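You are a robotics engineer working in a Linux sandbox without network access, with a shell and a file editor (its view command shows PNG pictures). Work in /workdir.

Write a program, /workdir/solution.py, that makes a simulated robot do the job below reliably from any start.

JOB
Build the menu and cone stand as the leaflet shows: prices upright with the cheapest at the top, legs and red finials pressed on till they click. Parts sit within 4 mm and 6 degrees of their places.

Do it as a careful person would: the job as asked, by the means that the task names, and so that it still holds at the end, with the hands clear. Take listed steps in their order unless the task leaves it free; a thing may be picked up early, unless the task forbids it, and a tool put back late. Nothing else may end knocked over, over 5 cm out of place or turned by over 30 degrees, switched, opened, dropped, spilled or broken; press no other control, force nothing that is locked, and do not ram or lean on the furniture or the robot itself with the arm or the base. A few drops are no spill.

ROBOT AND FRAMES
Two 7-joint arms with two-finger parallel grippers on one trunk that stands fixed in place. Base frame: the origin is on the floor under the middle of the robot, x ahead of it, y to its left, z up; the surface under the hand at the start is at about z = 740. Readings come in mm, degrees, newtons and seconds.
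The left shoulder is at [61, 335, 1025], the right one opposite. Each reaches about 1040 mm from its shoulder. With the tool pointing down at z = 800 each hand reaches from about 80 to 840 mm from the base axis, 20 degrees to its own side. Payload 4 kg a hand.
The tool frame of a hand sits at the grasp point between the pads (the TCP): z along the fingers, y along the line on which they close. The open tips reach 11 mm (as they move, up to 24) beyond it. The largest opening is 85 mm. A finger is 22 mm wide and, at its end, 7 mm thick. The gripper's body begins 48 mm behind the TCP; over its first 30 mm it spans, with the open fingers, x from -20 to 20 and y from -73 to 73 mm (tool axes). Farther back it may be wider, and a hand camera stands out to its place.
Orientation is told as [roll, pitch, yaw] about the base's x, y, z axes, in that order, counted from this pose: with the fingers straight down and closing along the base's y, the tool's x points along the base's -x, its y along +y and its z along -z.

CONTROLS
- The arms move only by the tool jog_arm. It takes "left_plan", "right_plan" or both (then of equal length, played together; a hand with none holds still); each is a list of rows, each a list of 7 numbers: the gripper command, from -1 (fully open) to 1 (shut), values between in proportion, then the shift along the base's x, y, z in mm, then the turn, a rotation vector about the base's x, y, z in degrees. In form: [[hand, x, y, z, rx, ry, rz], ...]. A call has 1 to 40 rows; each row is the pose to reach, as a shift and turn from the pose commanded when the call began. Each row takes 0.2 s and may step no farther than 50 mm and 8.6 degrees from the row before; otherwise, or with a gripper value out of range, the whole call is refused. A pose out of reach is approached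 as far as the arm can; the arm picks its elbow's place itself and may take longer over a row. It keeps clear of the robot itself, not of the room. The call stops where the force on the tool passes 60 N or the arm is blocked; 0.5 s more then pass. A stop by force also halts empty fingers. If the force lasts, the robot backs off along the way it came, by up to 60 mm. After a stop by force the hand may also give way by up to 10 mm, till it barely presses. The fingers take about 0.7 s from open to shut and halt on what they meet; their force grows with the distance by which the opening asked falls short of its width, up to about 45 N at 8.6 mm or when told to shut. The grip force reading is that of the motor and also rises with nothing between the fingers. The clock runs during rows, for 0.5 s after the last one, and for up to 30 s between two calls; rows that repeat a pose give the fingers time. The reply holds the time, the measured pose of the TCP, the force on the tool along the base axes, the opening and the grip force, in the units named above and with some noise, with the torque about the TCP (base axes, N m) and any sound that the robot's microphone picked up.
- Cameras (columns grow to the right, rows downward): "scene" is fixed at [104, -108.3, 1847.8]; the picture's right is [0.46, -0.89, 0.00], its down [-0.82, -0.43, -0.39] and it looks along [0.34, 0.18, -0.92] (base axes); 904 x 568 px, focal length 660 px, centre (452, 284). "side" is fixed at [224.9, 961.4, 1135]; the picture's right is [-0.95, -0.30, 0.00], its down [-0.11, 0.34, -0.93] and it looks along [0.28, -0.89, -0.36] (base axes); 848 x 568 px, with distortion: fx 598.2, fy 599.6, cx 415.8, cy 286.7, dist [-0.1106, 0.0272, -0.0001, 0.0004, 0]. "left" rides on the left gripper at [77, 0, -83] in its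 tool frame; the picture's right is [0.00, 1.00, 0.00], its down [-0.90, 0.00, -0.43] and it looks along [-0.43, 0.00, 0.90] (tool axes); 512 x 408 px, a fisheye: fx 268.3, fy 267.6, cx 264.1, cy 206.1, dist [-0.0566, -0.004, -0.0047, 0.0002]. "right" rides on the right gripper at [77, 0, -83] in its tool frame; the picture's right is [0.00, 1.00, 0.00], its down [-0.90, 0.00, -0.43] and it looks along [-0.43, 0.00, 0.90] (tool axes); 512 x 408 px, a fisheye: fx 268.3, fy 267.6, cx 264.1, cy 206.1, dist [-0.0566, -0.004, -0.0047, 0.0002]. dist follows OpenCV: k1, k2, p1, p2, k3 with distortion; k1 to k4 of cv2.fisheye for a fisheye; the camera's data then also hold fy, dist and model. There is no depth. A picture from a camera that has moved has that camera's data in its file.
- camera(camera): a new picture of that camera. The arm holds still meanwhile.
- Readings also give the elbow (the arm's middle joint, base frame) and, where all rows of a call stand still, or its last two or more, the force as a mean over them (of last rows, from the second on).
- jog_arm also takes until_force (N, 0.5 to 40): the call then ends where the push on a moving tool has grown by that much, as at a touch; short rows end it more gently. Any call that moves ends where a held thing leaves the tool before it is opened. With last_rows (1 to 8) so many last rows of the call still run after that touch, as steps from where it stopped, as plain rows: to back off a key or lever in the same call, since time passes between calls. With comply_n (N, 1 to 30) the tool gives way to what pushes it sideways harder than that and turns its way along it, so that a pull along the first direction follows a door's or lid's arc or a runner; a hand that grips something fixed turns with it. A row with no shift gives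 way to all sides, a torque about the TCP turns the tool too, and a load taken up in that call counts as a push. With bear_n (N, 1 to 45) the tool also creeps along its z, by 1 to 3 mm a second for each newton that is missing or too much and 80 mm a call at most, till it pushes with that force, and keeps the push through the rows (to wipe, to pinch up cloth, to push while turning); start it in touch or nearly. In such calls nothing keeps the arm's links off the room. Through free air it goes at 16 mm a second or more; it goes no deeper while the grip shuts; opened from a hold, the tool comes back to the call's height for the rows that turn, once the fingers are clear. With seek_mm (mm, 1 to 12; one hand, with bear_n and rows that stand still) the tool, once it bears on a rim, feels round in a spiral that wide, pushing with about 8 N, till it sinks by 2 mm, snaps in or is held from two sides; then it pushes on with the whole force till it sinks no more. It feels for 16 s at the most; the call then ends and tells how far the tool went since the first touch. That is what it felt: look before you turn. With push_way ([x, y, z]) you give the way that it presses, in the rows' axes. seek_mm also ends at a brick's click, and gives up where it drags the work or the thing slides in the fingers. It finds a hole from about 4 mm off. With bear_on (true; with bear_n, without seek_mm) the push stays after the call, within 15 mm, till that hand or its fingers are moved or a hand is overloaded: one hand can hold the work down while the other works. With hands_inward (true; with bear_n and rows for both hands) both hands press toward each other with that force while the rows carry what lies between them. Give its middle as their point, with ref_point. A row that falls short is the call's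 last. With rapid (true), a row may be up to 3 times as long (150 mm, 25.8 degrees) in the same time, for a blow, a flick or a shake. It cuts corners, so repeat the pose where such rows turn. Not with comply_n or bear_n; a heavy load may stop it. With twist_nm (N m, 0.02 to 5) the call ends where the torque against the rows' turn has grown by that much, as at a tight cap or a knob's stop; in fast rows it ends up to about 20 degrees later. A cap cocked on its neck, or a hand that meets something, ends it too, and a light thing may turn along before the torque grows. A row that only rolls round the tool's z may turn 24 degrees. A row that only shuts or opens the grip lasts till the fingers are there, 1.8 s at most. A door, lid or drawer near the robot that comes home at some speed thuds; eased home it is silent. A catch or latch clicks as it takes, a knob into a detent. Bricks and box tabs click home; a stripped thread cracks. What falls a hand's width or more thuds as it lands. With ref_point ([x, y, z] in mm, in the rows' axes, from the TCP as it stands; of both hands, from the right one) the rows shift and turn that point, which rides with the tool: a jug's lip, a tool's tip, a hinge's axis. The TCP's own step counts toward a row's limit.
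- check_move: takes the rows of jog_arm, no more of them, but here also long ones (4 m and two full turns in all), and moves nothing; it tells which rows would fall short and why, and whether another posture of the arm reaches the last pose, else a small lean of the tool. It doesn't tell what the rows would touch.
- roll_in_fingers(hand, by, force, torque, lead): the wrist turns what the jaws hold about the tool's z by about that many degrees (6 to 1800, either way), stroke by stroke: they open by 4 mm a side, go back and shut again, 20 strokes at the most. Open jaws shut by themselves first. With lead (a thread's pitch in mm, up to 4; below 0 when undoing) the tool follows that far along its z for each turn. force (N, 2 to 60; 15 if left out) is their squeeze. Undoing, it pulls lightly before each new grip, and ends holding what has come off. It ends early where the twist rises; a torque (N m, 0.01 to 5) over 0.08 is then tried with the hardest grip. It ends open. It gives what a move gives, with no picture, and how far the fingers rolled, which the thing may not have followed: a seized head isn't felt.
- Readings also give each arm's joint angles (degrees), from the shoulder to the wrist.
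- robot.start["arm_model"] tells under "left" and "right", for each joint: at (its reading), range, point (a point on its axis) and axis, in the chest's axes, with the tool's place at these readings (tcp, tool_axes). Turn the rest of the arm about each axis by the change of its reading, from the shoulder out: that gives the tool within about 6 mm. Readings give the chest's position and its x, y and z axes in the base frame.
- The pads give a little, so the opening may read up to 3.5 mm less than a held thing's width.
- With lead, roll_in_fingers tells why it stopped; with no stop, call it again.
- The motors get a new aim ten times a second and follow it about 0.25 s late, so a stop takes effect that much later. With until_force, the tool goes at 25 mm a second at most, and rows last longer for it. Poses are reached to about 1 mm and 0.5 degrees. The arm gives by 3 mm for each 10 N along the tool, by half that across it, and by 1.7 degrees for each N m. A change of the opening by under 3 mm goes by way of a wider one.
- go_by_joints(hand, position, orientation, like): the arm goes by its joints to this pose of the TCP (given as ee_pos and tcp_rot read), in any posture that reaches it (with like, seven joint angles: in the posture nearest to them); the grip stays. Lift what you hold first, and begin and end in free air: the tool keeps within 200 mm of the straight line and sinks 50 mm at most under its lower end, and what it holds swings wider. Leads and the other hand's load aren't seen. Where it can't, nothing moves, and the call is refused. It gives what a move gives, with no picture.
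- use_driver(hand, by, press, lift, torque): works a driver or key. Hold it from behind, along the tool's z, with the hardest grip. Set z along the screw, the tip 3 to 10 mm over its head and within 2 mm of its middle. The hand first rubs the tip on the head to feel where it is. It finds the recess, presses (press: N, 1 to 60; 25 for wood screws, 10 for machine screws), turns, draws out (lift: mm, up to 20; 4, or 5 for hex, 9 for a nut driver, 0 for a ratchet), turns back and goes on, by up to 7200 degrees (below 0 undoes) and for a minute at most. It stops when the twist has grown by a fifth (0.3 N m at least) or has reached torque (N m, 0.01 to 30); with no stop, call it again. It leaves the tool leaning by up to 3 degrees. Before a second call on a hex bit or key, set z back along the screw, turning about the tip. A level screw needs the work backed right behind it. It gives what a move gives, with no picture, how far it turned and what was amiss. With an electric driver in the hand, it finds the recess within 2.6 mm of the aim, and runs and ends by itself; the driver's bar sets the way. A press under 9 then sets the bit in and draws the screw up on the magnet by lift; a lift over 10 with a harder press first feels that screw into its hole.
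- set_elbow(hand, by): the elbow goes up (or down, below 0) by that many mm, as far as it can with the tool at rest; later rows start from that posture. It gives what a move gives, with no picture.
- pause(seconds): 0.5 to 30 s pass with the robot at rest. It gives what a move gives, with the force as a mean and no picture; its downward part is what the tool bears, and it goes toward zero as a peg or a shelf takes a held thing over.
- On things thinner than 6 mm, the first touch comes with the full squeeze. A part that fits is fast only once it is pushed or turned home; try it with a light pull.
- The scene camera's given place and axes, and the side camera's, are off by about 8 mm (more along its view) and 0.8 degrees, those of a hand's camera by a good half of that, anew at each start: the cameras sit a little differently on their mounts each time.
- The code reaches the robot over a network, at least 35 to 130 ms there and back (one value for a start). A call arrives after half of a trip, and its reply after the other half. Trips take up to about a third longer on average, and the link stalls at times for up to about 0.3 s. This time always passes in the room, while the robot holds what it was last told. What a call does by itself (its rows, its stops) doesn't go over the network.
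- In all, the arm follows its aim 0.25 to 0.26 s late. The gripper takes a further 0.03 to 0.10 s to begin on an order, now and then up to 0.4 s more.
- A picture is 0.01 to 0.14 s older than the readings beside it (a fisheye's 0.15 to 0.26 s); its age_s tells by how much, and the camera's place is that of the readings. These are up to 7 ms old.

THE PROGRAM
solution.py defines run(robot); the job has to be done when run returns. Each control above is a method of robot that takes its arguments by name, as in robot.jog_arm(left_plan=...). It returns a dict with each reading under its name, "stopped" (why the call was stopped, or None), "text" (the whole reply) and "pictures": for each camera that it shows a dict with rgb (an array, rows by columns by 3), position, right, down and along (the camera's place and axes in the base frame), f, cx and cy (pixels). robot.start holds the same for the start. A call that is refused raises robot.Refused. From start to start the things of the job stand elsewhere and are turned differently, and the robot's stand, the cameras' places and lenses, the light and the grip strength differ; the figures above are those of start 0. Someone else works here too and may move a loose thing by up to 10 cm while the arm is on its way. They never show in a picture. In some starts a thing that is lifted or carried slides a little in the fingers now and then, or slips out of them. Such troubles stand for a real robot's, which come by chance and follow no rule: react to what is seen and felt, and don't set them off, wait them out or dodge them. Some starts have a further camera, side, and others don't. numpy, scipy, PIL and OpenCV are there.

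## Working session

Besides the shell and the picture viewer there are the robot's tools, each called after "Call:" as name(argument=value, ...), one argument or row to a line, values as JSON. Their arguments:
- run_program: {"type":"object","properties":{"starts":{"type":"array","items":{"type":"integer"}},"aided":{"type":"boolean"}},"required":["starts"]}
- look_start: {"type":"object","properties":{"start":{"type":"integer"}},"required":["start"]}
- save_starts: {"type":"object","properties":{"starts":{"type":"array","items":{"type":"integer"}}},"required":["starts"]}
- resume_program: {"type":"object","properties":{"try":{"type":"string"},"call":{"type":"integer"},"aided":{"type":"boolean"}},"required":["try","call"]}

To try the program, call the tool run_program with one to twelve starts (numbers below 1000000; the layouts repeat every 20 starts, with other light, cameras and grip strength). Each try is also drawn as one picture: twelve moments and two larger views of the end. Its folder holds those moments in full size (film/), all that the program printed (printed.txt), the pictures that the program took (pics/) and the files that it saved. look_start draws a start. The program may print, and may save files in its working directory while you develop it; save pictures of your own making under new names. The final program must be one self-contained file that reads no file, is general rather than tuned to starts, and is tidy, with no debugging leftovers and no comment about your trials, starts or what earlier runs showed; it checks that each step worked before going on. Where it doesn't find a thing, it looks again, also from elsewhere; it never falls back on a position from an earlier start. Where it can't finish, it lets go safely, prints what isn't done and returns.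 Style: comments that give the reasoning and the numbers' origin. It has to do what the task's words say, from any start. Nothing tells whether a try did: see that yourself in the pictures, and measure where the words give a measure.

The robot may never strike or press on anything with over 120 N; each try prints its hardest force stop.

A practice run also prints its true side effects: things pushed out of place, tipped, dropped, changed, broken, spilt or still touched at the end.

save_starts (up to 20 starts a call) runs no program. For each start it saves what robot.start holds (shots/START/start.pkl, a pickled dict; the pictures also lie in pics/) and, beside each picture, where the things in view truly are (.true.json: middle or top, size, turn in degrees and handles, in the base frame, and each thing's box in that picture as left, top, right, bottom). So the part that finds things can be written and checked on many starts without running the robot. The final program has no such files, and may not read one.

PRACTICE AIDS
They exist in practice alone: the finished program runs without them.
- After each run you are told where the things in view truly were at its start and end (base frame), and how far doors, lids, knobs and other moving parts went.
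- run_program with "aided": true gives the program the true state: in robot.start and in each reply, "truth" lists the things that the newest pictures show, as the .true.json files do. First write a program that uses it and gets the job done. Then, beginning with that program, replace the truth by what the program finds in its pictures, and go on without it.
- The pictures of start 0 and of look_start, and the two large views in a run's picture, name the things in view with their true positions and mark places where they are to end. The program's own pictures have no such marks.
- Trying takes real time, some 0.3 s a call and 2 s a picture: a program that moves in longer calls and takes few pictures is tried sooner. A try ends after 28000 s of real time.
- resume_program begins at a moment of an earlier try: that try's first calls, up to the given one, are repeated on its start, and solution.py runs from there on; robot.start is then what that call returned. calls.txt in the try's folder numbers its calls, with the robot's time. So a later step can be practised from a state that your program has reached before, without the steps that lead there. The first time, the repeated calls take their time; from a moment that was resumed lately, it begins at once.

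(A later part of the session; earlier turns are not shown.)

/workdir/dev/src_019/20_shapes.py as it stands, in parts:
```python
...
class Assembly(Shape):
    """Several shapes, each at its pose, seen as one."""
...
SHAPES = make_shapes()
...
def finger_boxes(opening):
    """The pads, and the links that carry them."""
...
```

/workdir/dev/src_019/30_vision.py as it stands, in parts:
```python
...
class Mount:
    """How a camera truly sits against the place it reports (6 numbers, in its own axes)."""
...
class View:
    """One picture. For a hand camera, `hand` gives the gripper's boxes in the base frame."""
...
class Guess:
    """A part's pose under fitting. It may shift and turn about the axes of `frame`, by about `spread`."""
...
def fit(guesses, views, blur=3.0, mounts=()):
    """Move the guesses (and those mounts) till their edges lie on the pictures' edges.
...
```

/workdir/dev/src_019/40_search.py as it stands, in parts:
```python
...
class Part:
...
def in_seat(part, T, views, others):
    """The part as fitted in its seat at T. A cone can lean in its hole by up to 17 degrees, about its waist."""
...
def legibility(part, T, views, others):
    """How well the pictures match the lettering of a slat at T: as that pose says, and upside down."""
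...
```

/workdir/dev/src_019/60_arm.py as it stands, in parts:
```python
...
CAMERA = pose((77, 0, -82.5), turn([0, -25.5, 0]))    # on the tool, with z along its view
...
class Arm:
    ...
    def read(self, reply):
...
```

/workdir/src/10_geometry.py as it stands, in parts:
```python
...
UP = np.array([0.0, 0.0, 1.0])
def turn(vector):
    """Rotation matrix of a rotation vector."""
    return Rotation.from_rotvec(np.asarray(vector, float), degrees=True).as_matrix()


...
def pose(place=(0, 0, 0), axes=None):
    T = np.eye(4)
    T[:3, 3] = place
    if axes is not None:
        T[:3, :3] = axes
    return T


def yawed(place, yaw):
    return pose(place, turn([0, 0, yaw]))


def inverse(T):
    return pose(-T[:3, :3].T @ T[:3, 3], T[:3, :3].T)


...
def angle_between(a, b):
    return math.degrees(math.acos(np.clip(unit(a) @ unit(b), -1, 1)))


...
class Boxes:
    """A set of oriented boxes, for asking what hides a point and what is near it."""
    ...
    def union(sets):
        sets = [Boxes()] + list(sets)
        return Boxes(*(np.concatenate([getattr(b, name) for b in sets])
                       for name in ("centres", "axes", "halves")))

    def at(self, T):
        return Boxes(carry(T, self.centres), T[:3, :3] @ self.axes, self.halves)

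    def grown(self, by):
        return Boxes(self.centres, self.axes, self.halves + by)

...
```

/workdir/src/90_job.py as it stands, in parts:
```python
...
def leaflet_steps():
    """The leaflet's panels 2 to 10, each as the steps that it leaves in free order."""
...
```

View /workdir/dev/f1.png

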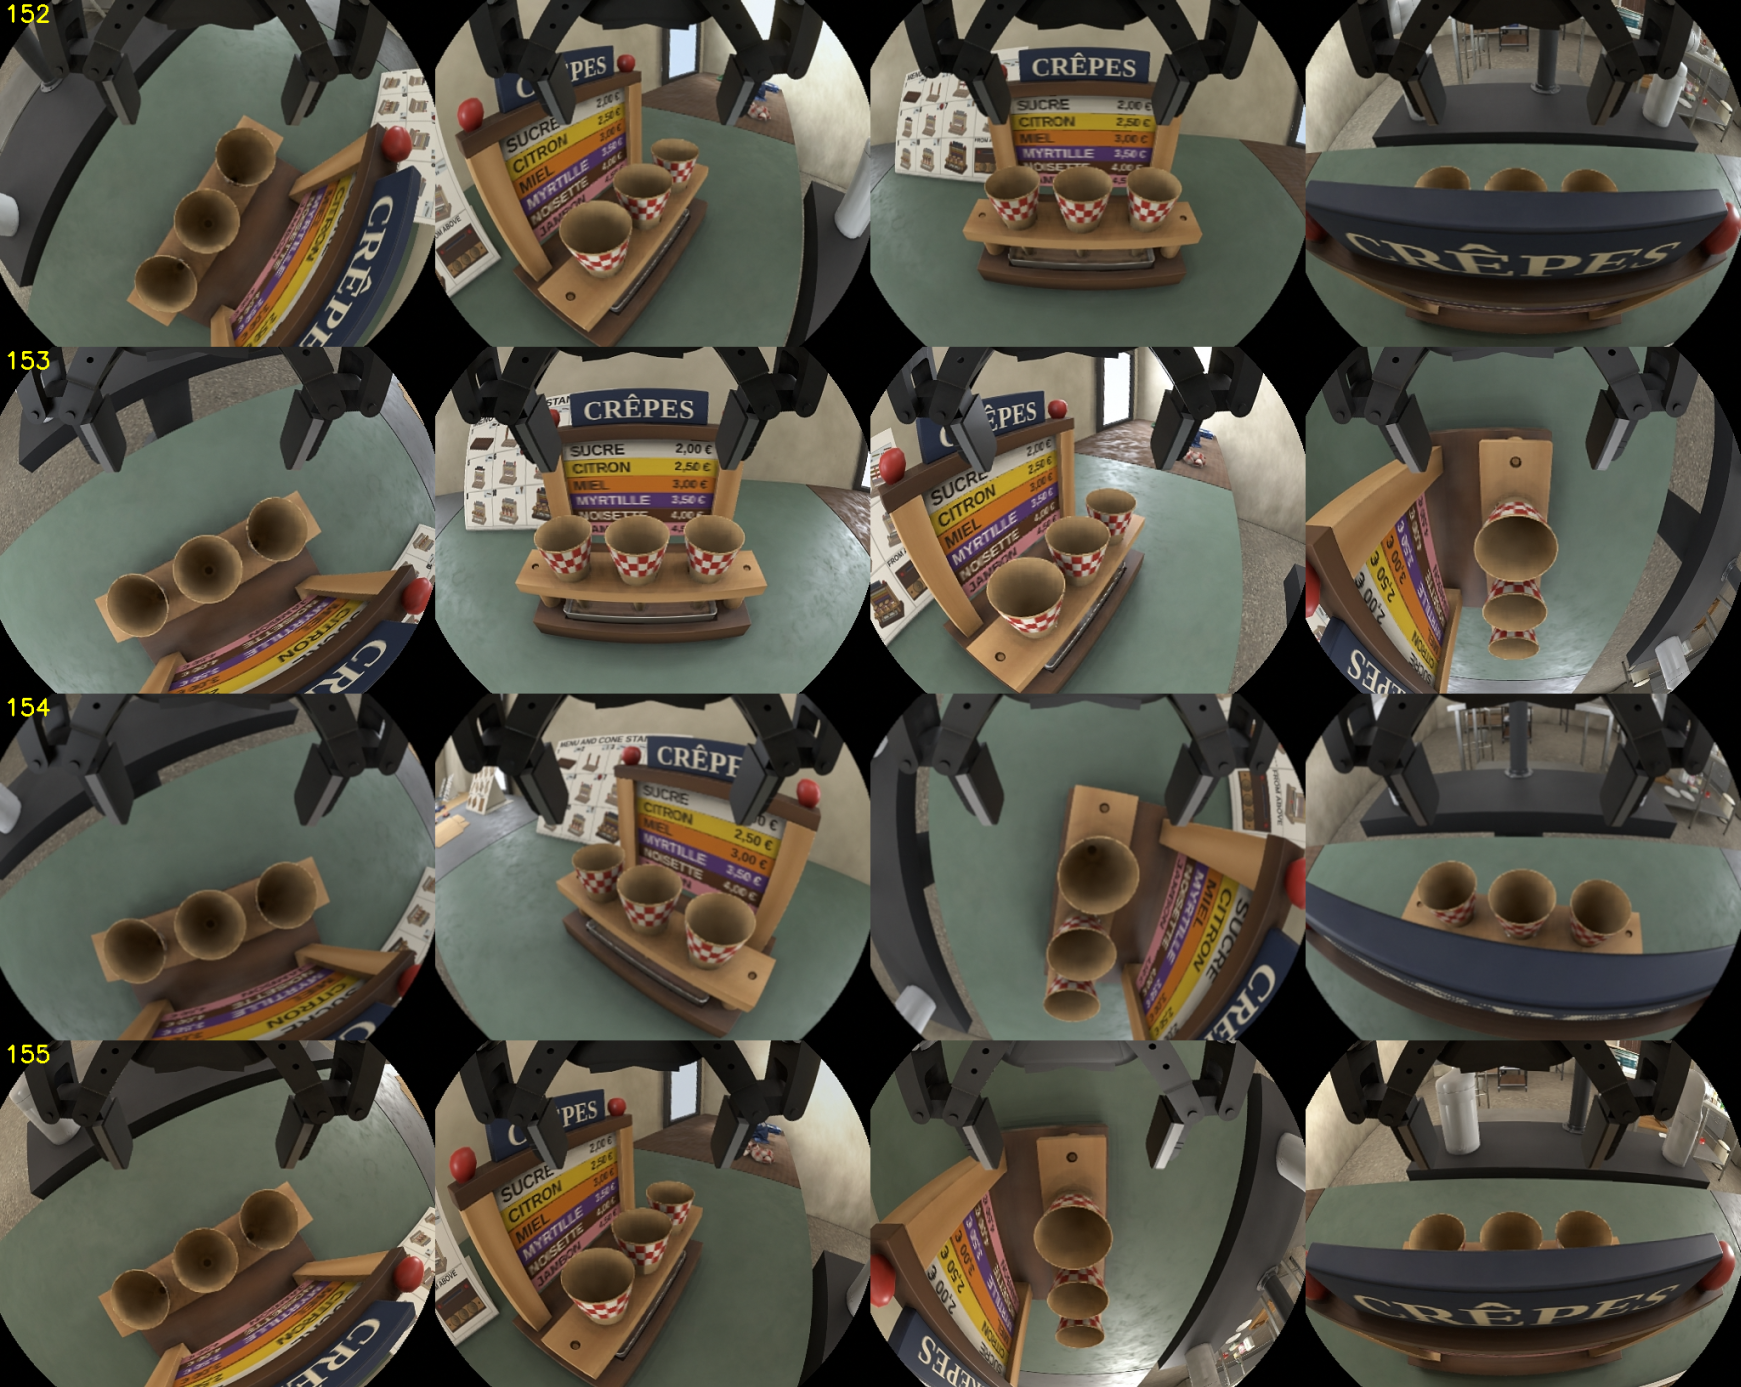

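View /workdir/dev/f2.png

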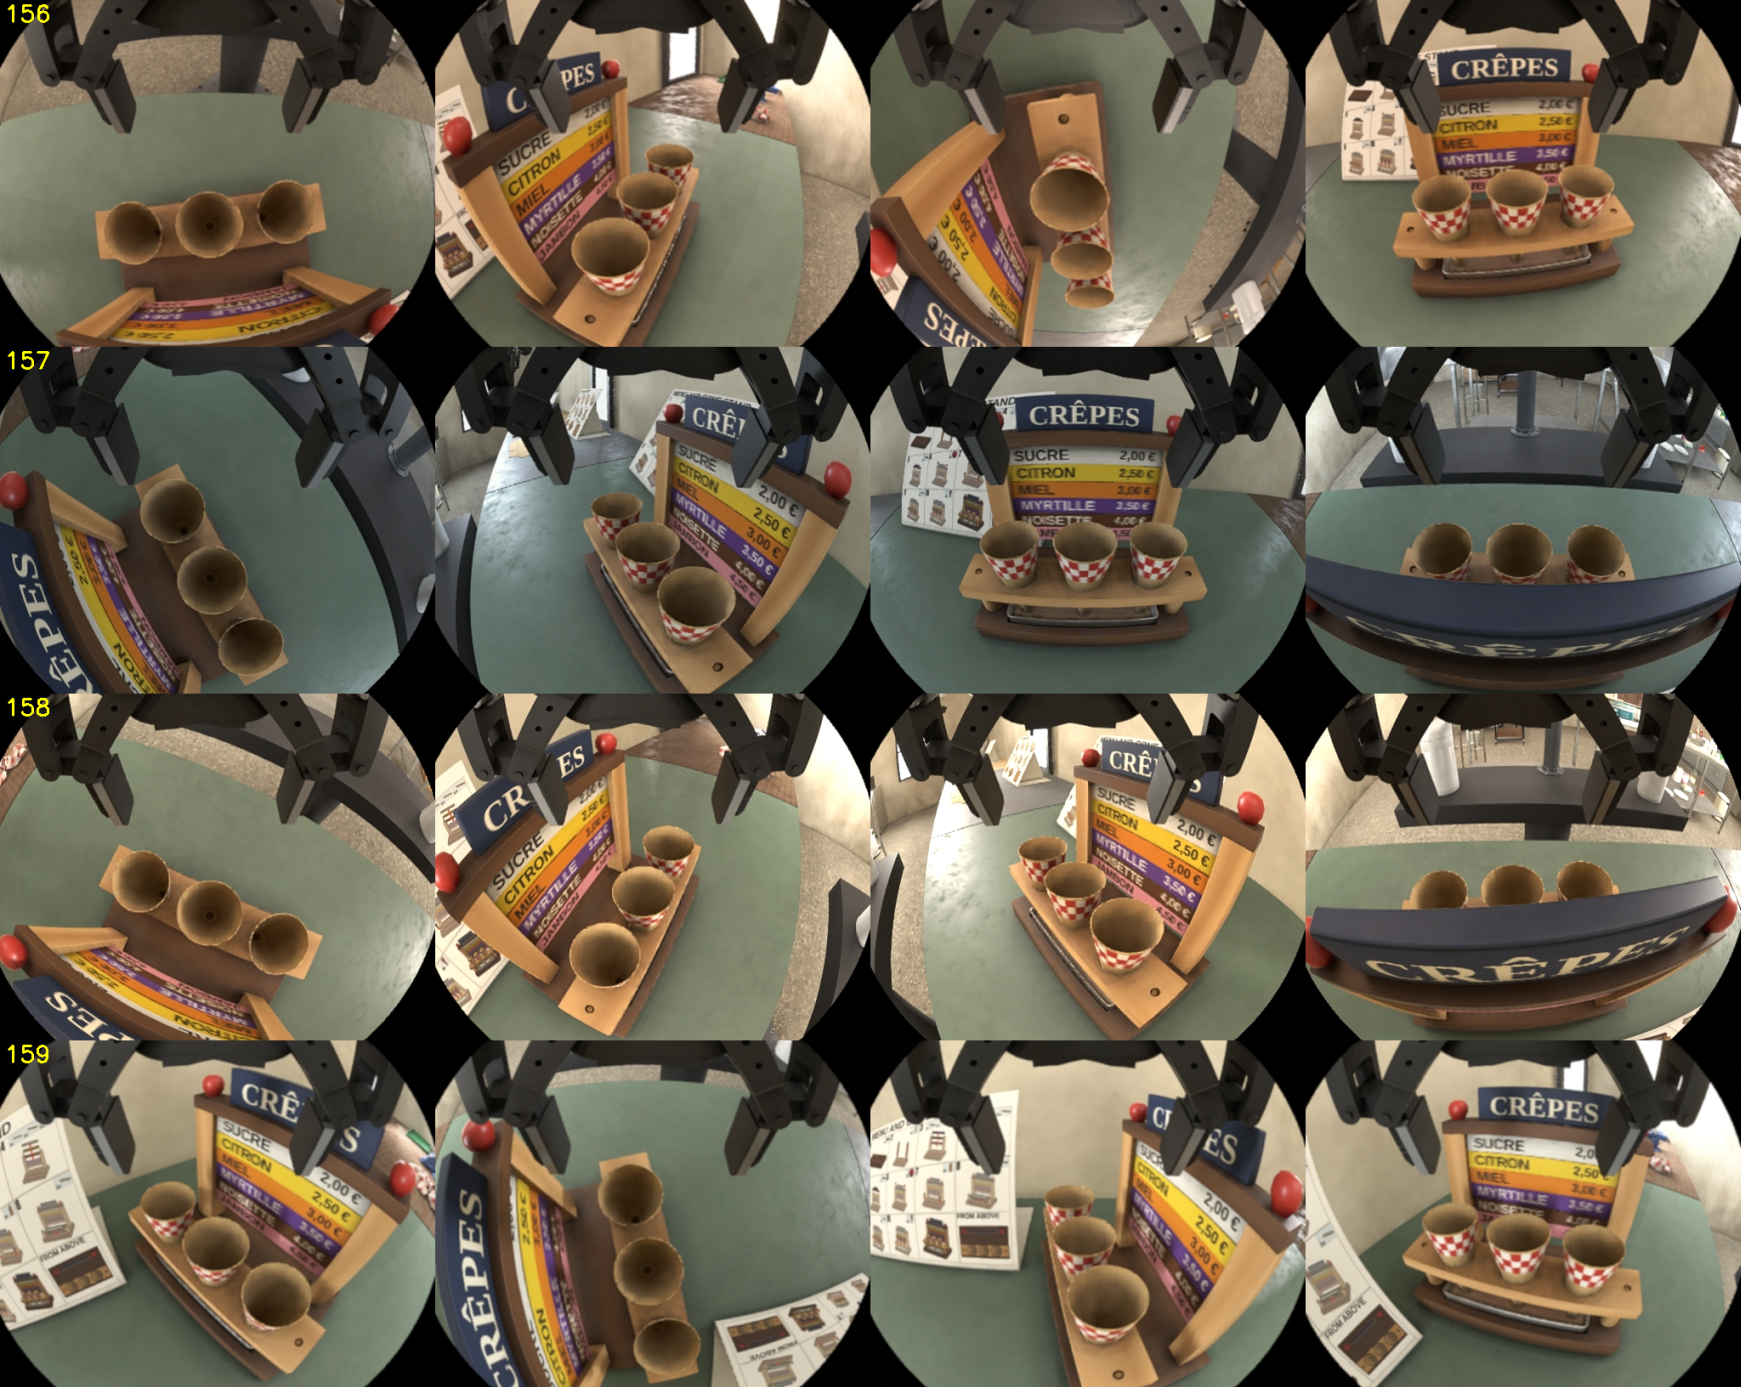

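View /workdir/dev/f3.png

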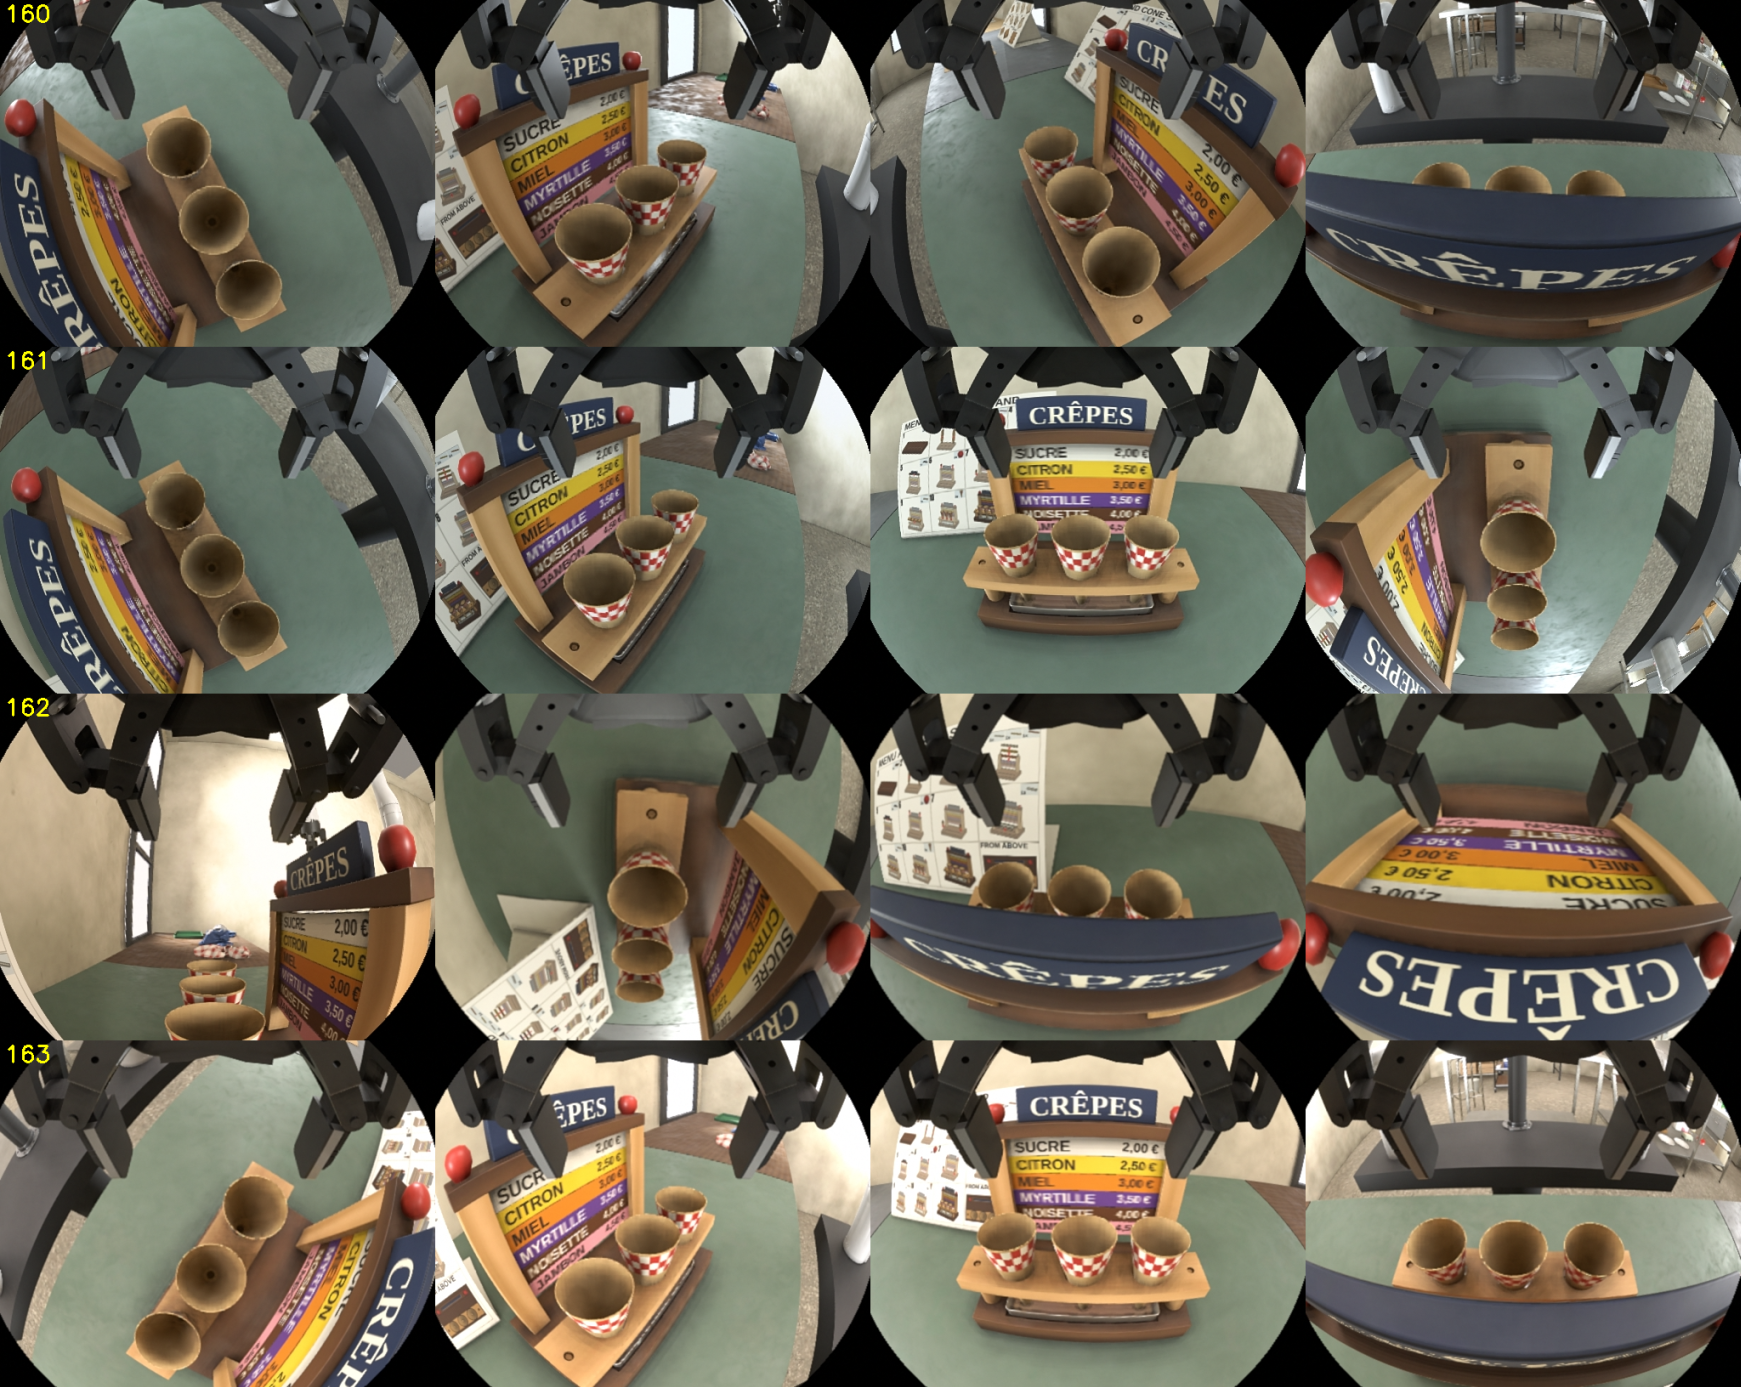

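```bash
cd /workdir; export OMP_NUM_THREADS=1 OPENBLAS_NUM_THREADS=1; cat > dev/t_final.py <<'E'
# measures the end state in the last four pictures of a try; the foot's true pose is only the first guess
exec(open('/workdir/dev/common.py').read())
FOOT={152:(477,-84,-91),153:(633,-170,-92),154:(538,0,-99),155:(503,-190,-88),156:(673,-118,-83),157:(512,-23,-91),158:(575,-118,-85),159:(685,-173,-167),160:(524,25,-95),161:(641,-187,-91),162:(645,-74,87),163:(513,-8,-93)}
for s in map(int,sys.argv[1:]):
    fs=sorted(glob.glob(f'/workdir/runs/019_start{s}/pics/*.png'),key=lambda f:int(f.split('/')[-1].split('_')[0]))[-4:]
    m=Mount(6,.6);views=[]
    for f in fs:
        p=json.load(open(f[:-3]+'json'));p['rgb']=cv2.imread(f)[...,::-1].copy();v=View(p,m)
        v.hand=finger_boxes(85).grown(3).at(v.reported@pose(axes=turn([0,0,90]))@inverse(CAMERA)) if np.allclose((v.reported@pose(axes=turn([0,0,90])))[:3,1],v.reported[:3,0],atol=.01) else finger_boxes(85).grown(3).at(v.reported@pose(axes=turn([0,0,-90]))@inverse(CAMERA))
        views.append(v)
    x,y,yaw=FOOT[s];F=yawed((x,y,740),yaw)
    parts=[(SHAPES['foot'],np.eye(4),'foot')]+[(SHAPES[st.name.split()[-1] if 'slat' in st.name else st.name],st.seat,st.name) for pn in leaflet_steps() for st in pn]
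    cones=Boxes.union(sh.solid.at(F@T) for sh,T,n in parts if n=='cone')
    g=Guess(Assembly([(sh,T) for sh,T,n in parts if n!='cone']),F,F,[1,1,.3,.05,.05,.5],cones);fit([g],views,9,[m]);fit([g],views,3,[m]);F=g.T
    out=[]
    for sh,T,n in parts:
        others=Boxes.union(s2.solid.at(F@T2) for s2,T2,n2 in parts if T2 is not T)
        if n=='cone':
            c=in_seat(Part('cone'),F@T,views,others);out.append(f"cone {angle_between(c.T[:3,2],UP):.1f}(f{c.firmness:.2f})")
        if n=='finial':
            c=Guess(sh,F@T,F@T,[2,2,4,.1,.1,.1],others);fit([c],views,6);out.append(f"fin dz {c.change[2]:.1f}(n{c.count})")
        if 'slat' in n:
            u,d=legibility(Part('slat',n.split()[0]),F@T,views,others);out.append(f"{n[:2]} {u-d:+.1f}")
    print(s,f's{g.support:.2f}',' '.join(out),flush=True)
E
(python3 dev/t_final.py 152 153 154 155 156 157 > dev/o1.txt 2>&1 & python3 dev/t_final.py 158 159 160 161 162 163 > dev/o2.txt 2>&1; wait); cat dev/o1.txt dev/o2.txt
```

```text
152 s0.72 pi +0.8 br +0.5 pu +0.5 or +0.3 ye +0.7 wh +0.6 fin dz 0.1(n82) fin dz -0.5(n29) cone 0.8(f0.70) cone 1.1(f0.69) cone 0.8(f0.67)
153 s0.78 pi +0.7 br +0.5 pu +0.6 or +0.4 ye +0.6 wh +0.4 fin dz 0.5(n39) fin dz -0.8(n32) cone 1.7(f0.75) cone 1.0(f0.68) cone 2.2(f0.71)
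154 s0.50 pi +0.6 br +0.5 pu +0.4 or +0.2 ye +0.4 wh +0.4 fin dz 0.7(n42) fin dz -2.2(n14) cone 7.5(f0.24) cone 7.8(f0.23) cone 1.1(f0.32)
155 s0.72 pi +0.7 br +0.5 pu +0.5 or +0.2 ye +0.6 wh +0.4 fin dz 0.2(n73) fin dz -1.0(n49) cone 1.2(f0.68) cone 1.2(f0.71) cone 1.0(f0.70)
156 s0.68 pi +0.7 br +0.6 pu +0.6 or +0.2 ye +0.6 wh +0.5 fin dz -0.4(n38) fin dz -1.1(n50) cone 0.5(f0.64) cone 1.3(f0.60) cone 1.4(f0.53)
157 s0.73 pi +0.6 br +0.6 pu +0.4 or +0.3 ye +0.5 wh +0.4 fin dz -0.0(n21) fin dz -0.2(n64) cone 0.8(f0.67) cone 2.0(f0.62) cone 2.0(f0.69)
158 s0.74 pi +0.8 br +0.5 pu +0.6 or +0.4 ye +0.6 wh +0.3 fin dz 0.2(n54) fin dz -0.9(n46) cone 1.3(f0.69) cone 1.3(f0.75) cone 1.2(f0.69)
159 s0.66 pi +0.6 br +0.5 pu +0.6 or +0.3 ye +0.7 wh +0.6 fin dz -0.5(n58) fin dz -0.4(n62) cone 1.2(f0.54) cone 1.2(f0.56) cone 1.4(f0.58)
160 s0.76 pi +0.7 br +0.5 pu +0.6 or +0.3 ye +0.7 wh +0.5 fin dz -0.4(n55) fin dz -0.1(n91) cone 0.5(f0.70) cone 0.8(f0.77) cone 1.4(f0.70)
161 s0.74 pi +0.7 br +0.5 pu +0.6 or +0.2 ye +0.7 wh +0.6 fin dz 0.1(n32) fin dz -0.4(n86) cone 1.0(f0.62) cone 1.1(f0.77) cone 0.8(f0.65)
162 s0.52 pi +0.6 br +0.4 pu +0.3 or +0.2 ye +0.6 wh +0.5 fin dz -1.0(n56) fin dz 0.0(n64) cone 1.7(f0.37) cone 1.2(f0.35) cone 2.1(f0.31)
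163 s0.55 pi +0.6 br +0.2 pu +0.3 or +0.3 ye +0.5 wh +0.4 fin dz -1.1(n64) fin dz -0.5(n22) cone 1.1(f0.17) cone 10.9(f0.14) cone 4.1(f0.17)
```

```bash
cd /workdir && cat dev/t_final.py && ls && ls runs 2>/dev/null | tail -5
```

```text
# measures the end state in the last four pictures of a try; the foot's true pose is only the first guess
exec(open('/workdir/dev/common.py').read())
FOOT={152:(477,-84,-91),153:(633,-170,-92),154:(538,0,-99),155:(503,-190,-88),156:(673,-118,-83),157:(512,-23,-91),158:(575,-118,-85),159:(685,-173,-167),160:(524,25,-95),161:(641,-187,-91),162:(645,-74,87),163:(513,-8,-93)}
for s in map(int,sys.argv[1:]):
    fs=sorted(glob.glob(f'/workdir/runs/019_start{s}/pics/*.png'),key=lambda f:int(f.split('/')[-1].split('_')[0]))[-4:]
    m=Mount(6,.6);views=[]
    for f in fs:
        p=json.load(open(f[:-3]+'json'));p['rgb']=cv2.imread(f)[...,::-1].copy();v=View(p,m)
        v.hand=finger_boxes(85).grown(3).at(v.reported@pose(axes=turn([0,0,90]))@inverse(CAMERA)) if np.allclose((v.reported@pose(axes=turn([0,0,90])))[:3,1],v.reported[:3,0],atol=.01) else finger_boxes(85).grown(3).at(v.reported@pose(axes=turn([0,0,-90]))@inverse(CAMERA))
        views.append(v)
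    x,y,yaw=FOOT[s];F=yawed((x,y,740),yaw)
    parts=[(SHAPES['foot'],np.eye(4),'foot')]+[(SHAPES[st.name.split()[-1] if 'slat' in st.name else st.name],st.seat,st.name) for pn in leaflet_steps() for st in pn]
    cones=Boxes.union(sh.solid.at(F@T) for sh,T,n in parts if n=='cone')
    g=Guess(Assembly([(sh,T) for sh,T,n in parts if n!='cone']),F,F,[1,1,.3,.05,.05,.5],cones);fit([g],views,9,[m]);fit([g],views,3,[m]);F=g.T
    out=[]
    for sh,T,n in parts:
        others=Boxes.union(s2.solid.at(F@T2) for s2,T2,n2 in parts if T2 is not T)
        if n=='cone':
            c=in_seat(Part('cone'),F@T,views,others);out.append(f"cone {angle_between(c.T[:3,2],UP):.1f}(f{c.firmness:.2f})")
        if n=='finial':
            c=Guess(sh,F@T,F@T,[2,2,4,.1,.1,.1],others);fit([c],views,6);out.append(f"fin dz {c.change[2]:.1f}(n{c.count})")
        if 'slat' in n:
            u,d=legibility(Part('slat',n.split()[0]),F@T,views,others);out.append(f"{n[:2]} {u-d:+.1f}")
    print(s,f's{g.support:.2f}',' '.join(out),flush=True)
__pycache__
dev
pics
runs
shots
solution.py
src
start0
019_start159
019_start160
019_start161
019_start162
019_start163
```

```bash
cd /workdir && cat dev/common.py; grep -n "^class \|^def " solution.py; ls runs/019_start154/pics | sort -n | tail -12; ls runs/019_start163/pics | sort -n | tail -12; ls runs/019_start154
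```

```text
import glob,pickle,sys,os,json,time
for f in sorted(glob.glob('/workdir/src/[0-9]*.py')):
    exec(compile(open(f).read(),f,'exec'))
np.set_printoptions(precision=2,suppress=True,linewidth=170)
def tool_of(r,side): return pose(r[side+'_ee_pos'],Rotation.from_euler('xyz',r[side+'_tcp_rot'],degrees=True).as_matrix()@TOOL_DOWN)
def load_views(run,mounts=None):
    log=pickle.load(open(f'/workdir/runs/{run}/log.pkl','rb'))
    mounts=mounts or {k:Mount(5,.6) if k in('left','right') else Mount(10,1) for k in('left','right','scene','side')}
    out=[];last=None
    for i,(n,k,r) in enumerate(log):
        if 'left_ee_pos' in r:last=r
        for cam,p in r['pictures'].items():
            if 'rgb' not in p and 'jpg' in p: p['rgb']=cv2.imdecode(p['jpg'],1)
            if cam in('left','right'):
                p={**p,'position':(tool_of(last,cam)@CAMERA)[:3,3]};v=View(p,mounts[cam],finger_boxes(last[cam+'_opening']).grown(1).at(tool_of(last,cam)));v.tool=tool_of(last,cam);v.opening=last[cam+'_opening']
            else: v=View(p,mounts[cam])
            v.cam=cam;v.call=i;out.append(v)
    return out,mounts
def draw(v,items,s=2,boxes=None):
    im=cv2.resize(v.rgb,None,fx=s,fy=s,interpolation=cv2.INTER_CUBIC)
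    for it in items:
        sh,T,o=(it.shape,it.T,it.others) if isinstance(it,Guess) else it
        P,px,n,_,_=v.edge_samples(sh,T,o or Boxes())
        if not len(P):continue
        off,st=v.edges_across(px,n,2);good=(st*(abs(off)<.9)).max(1)>.4
        for p,g in zip(px,good): cv2.circle(im,tuple(np.rint((p+.5)*s-.5).astype(int).tolist()),1 if s>2 else 0,(0,255,0) if g else (255,0,255),-1)
    if boxes is not None:
        for p in v.project(boxes.skin(3)): cv2.circle(im,tuple(np.rint((p+.5)*s-.5).astype(int).tolist()),0,(255,255,0),-1)
    return im[::-1,::-1].copy() if v.fisheye else im
def sheet(ims,c,out='/workdir/dev/t.png'):
    h=max(i.shape[0] for i in ims);w=max(i.shape[1] for i in ims)
    W=np.zeros((h*((len(ims)+c-1)//c),w*c,3),'u1')
    for k,i in enumerate(ims): W[k//c*h:k//c*h+i.shape[0],k%c*w:k%c*w+i.shape[1]]=i
    cv2.imwrite(out,W[...,::-1])
def truth(s):
    seen={}
    for f in sorted(glob.glob(f'/workdir/shots/{s}/pics/*.true.json')):
        for t in json.load(open(f))['things']: seen[(t['name'],tuple(t['centre']))]=t
    return list(seen.values())
def start_views(s):
    d=pickle.load(open(f'/workdir/shots/{s}/start.pkl','rb'));out={}
    for cam,p in d['pictures'].items():
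        out[cam]=View(p,Mount(5,.6),finger_boxes(85).grown(2).at(tool_of(d,cam)) if cam in('left','right') else None)
    return out,d
COLS=np.array([(0,60,0),(255,255,255),(255,255,0),(255,128,0),(128,0,255),(110,60,20),(255,150,200),(0,0,255),(220,180,120),(255,0,0)])
def shade_im(S): return (S@COLS/255).clip(0,255).astype('u1')

class Fake:
    def __init__(s,st): s.start=st
def stock(run,cache=True):
    f=f'/workdir/dev/cache_{run}.pkl'
    log=pickle.load(open(f'/workdir/runs/{run}/log.pkl','rb'))
    b=Bench(Fake(log[0][2]))
    if cache and os.path.exists(f):
        Ts,ms,b.table=pickle.load(open(f,'rb'));b.table=b.table.reshape(-1,2)
        for p,T in zip(b.parts,Ts):p.T=T
        for a,m in zip(b.arms,ms):a.mount.move(m)
        return b
    views,_=load_views(run,{**{a.side:a.mount for a in b.arms},'scene':Mount(10,1),'side':Mount(10,1)})
    b.take_stock([v for v in views if v.fisheye and v.call>0][:12])
    pickle.dump(([p.T for p in b.parts],[a.mount.change for a in b.arms],b.table),open(f,'wb'))
    return b

class Replay:
    """feeds a log back to the program"""
    class Refused(Exception): pass
    class Diverged(BaseException): pass
    def __init__(s,run):
        s.log=pickle.load(open(f'/workdir/runs/{run}/log.pkl','rb'));s.start=s.log[0][2];s.n=0
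    def __getattr__(s,name):
        def g(**kw):
            s.n+=1
            if s.n>=len(s.log): raise s.Diverged('end')
            n,k,r=s.log[s.n]
            if n!=name or set(k)!=set(kw): raise s.Diverged((s.n,n,name))
            if 'refused' in r: raise s.Refused(r['refused'])
            r=dict(r);r['pictures']={c:{**p,'rgb':cv2.imdecode(p['jpg'],1)} for c,p in r['pictures'].items()}
            return r
        return g

def restore(R,s,cls=None):
    b=(cls or Bench)(R)
    for p,(n,T,seat,g) in zip(b.parts,s['parts']): p.T,p.seat=T,seat
    for a,(T,q,o,ask,l,h,m) in zip(b.arms,s['arms']):
        a.T,a.q,a.opening,a.asked,a.hold=T,q,o,ask,h;a.load=None if l is None else b.parts[l];a.mount.move(m)
    for a,t,c in zip(b.arms,s.get('taken',()),s.get('cloth',())): a.taken,a.mount.cloth=t,c
    b.table=None if s.get('table') is None else s['table'].reshape(-1,2)
    for a,g in zip(b.arms,s.get('gripped',())): a.gripped=g
    return b,b.arms[s['side']=='right']
def view_at(R,n,arm):
    p=R.log[n][2]['pictures'][arm.side];p={**p,'rgb':cv2.imdecode(p['jpg'],1),'position':(arm.T@CAMERA)[:3,3]}
    return View(p,arm.mount,finger_boxes(arm.opening).grown(1).at(arm.T))
def note(*a):
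    if os.environ.get('V'): print(*a)
32:def turn(vector):
37:def turn_of(matrix):
42:def pose(place=(0, 0, 0), axes=None):
50:def yawed(place, yaw):
54:def inverse(T):
58:def carry(T, points):
62:def shifted(T, shift):
66:def turned(T, vector, about):
72:def gap(A, B):
78:def between(A, B, share):
82:def unit(v):
87:def angle_between(a, b):
91:def heading(v):
95:def level(azimuth):
100:def as_balls(points, radius=0.0):
105:class Boxes:
188:class Shape:
297:class Assembly(Shape):
336:def make_shapes():
397:def tip_reach(opening):
402:def finger_boxes(opening):
414:def hand_boxes(opening):
441:def shade_table():
458:def shade_numbers(names):
462:class Mount:
476:class View:
605:class Guess:
634:def lever(slopes, points, frame):
639:def fit(guesses, views, blur=3.0, mounts=()):
692:def resting(height, vector=(0, 0, 0)):
726:class Part:
751:def middle_of(shape, T):
756:def on_table(part, T, others, spread_mm=8.0, spread_deg=5.0):
762:class TopView:
857:def likeness(part, T, views, others):
870:def nearest_views(views, place, count):
879:def search(part, top, others, rests):
905:def afloat(part, T, others, spread_mm, spread_deg):
910:def long_axis(kind):
914:def on_cloth(table, points, margin):
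921:class Traces:
997:def is_shown(part, guess, views):
1006:def in_seat(part, T, views, others):
1021:def settle(part, rough, traces, others, seats, dice):
1062:def lettering(shade):
1074:def legibility(part, T, views, others):
1095:def groove_marks(T, views, others):
1118:def hole_direction(centre, views, others):
1158:def spin_about(axis, degrees):
1165:def zyz_angles(R, sign):
1172:class Chain:
1257:def hand_balls(opening):
1271:def link_balls(points):
1279:def link_boxes(joints):
1290:def balls_at(T, balls):
1300:class Setback(Exception):
1306:class Missing(Setback):
1315:def paced(way, step_mm, step_deg, ease=0.4):
1327:class Arm:
1580:def straddle(contact, face, closing, width, depth, lean, cost=0.0):
1596:def grasps_of(kind):
1647:def likenesses(kind, T):
1653:def spread_for(width, spare=7.0):
1658:def opening_for(tool, width, room):
1666:def stances(kind, T, taking=False, setting=False):
1683:def descents(chain, tools, hand, rise, room):
1701:def efforts(arm, places, grasps, rise, room):
1722:def moves_between(arms, kind, starts, ends, rise, room):
1735:def link_costs(arms, kind, places, rise, spots, room):
1750:def backed(tool, by):
1755:def meetings(giver, taker, kind, starts, room, dice):
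1797:def touches(boxes, place, cost=0.0):
1809:def drags(arms, part, others, table):
1851:class Bench:
2210:def leaflet_steps():
2241:class Builder(Bench):
2644:def run(robot):
647_right.json
647_right.png
658_right.json
658_right.png
665_left.json
665_left.png
669_left.json
669_left.png
673_left.json
673_left.png
677_left.json
677_left.png
680_right.json
680_right.png
691_right.json
691_right.png
696_right.json
696_right.png
700_right.json
700_right.png
704_right.json
704_right.png
709_right.json
709_right.png
calls.txt
film
film.png
pics
printed.txt
solution.py
```

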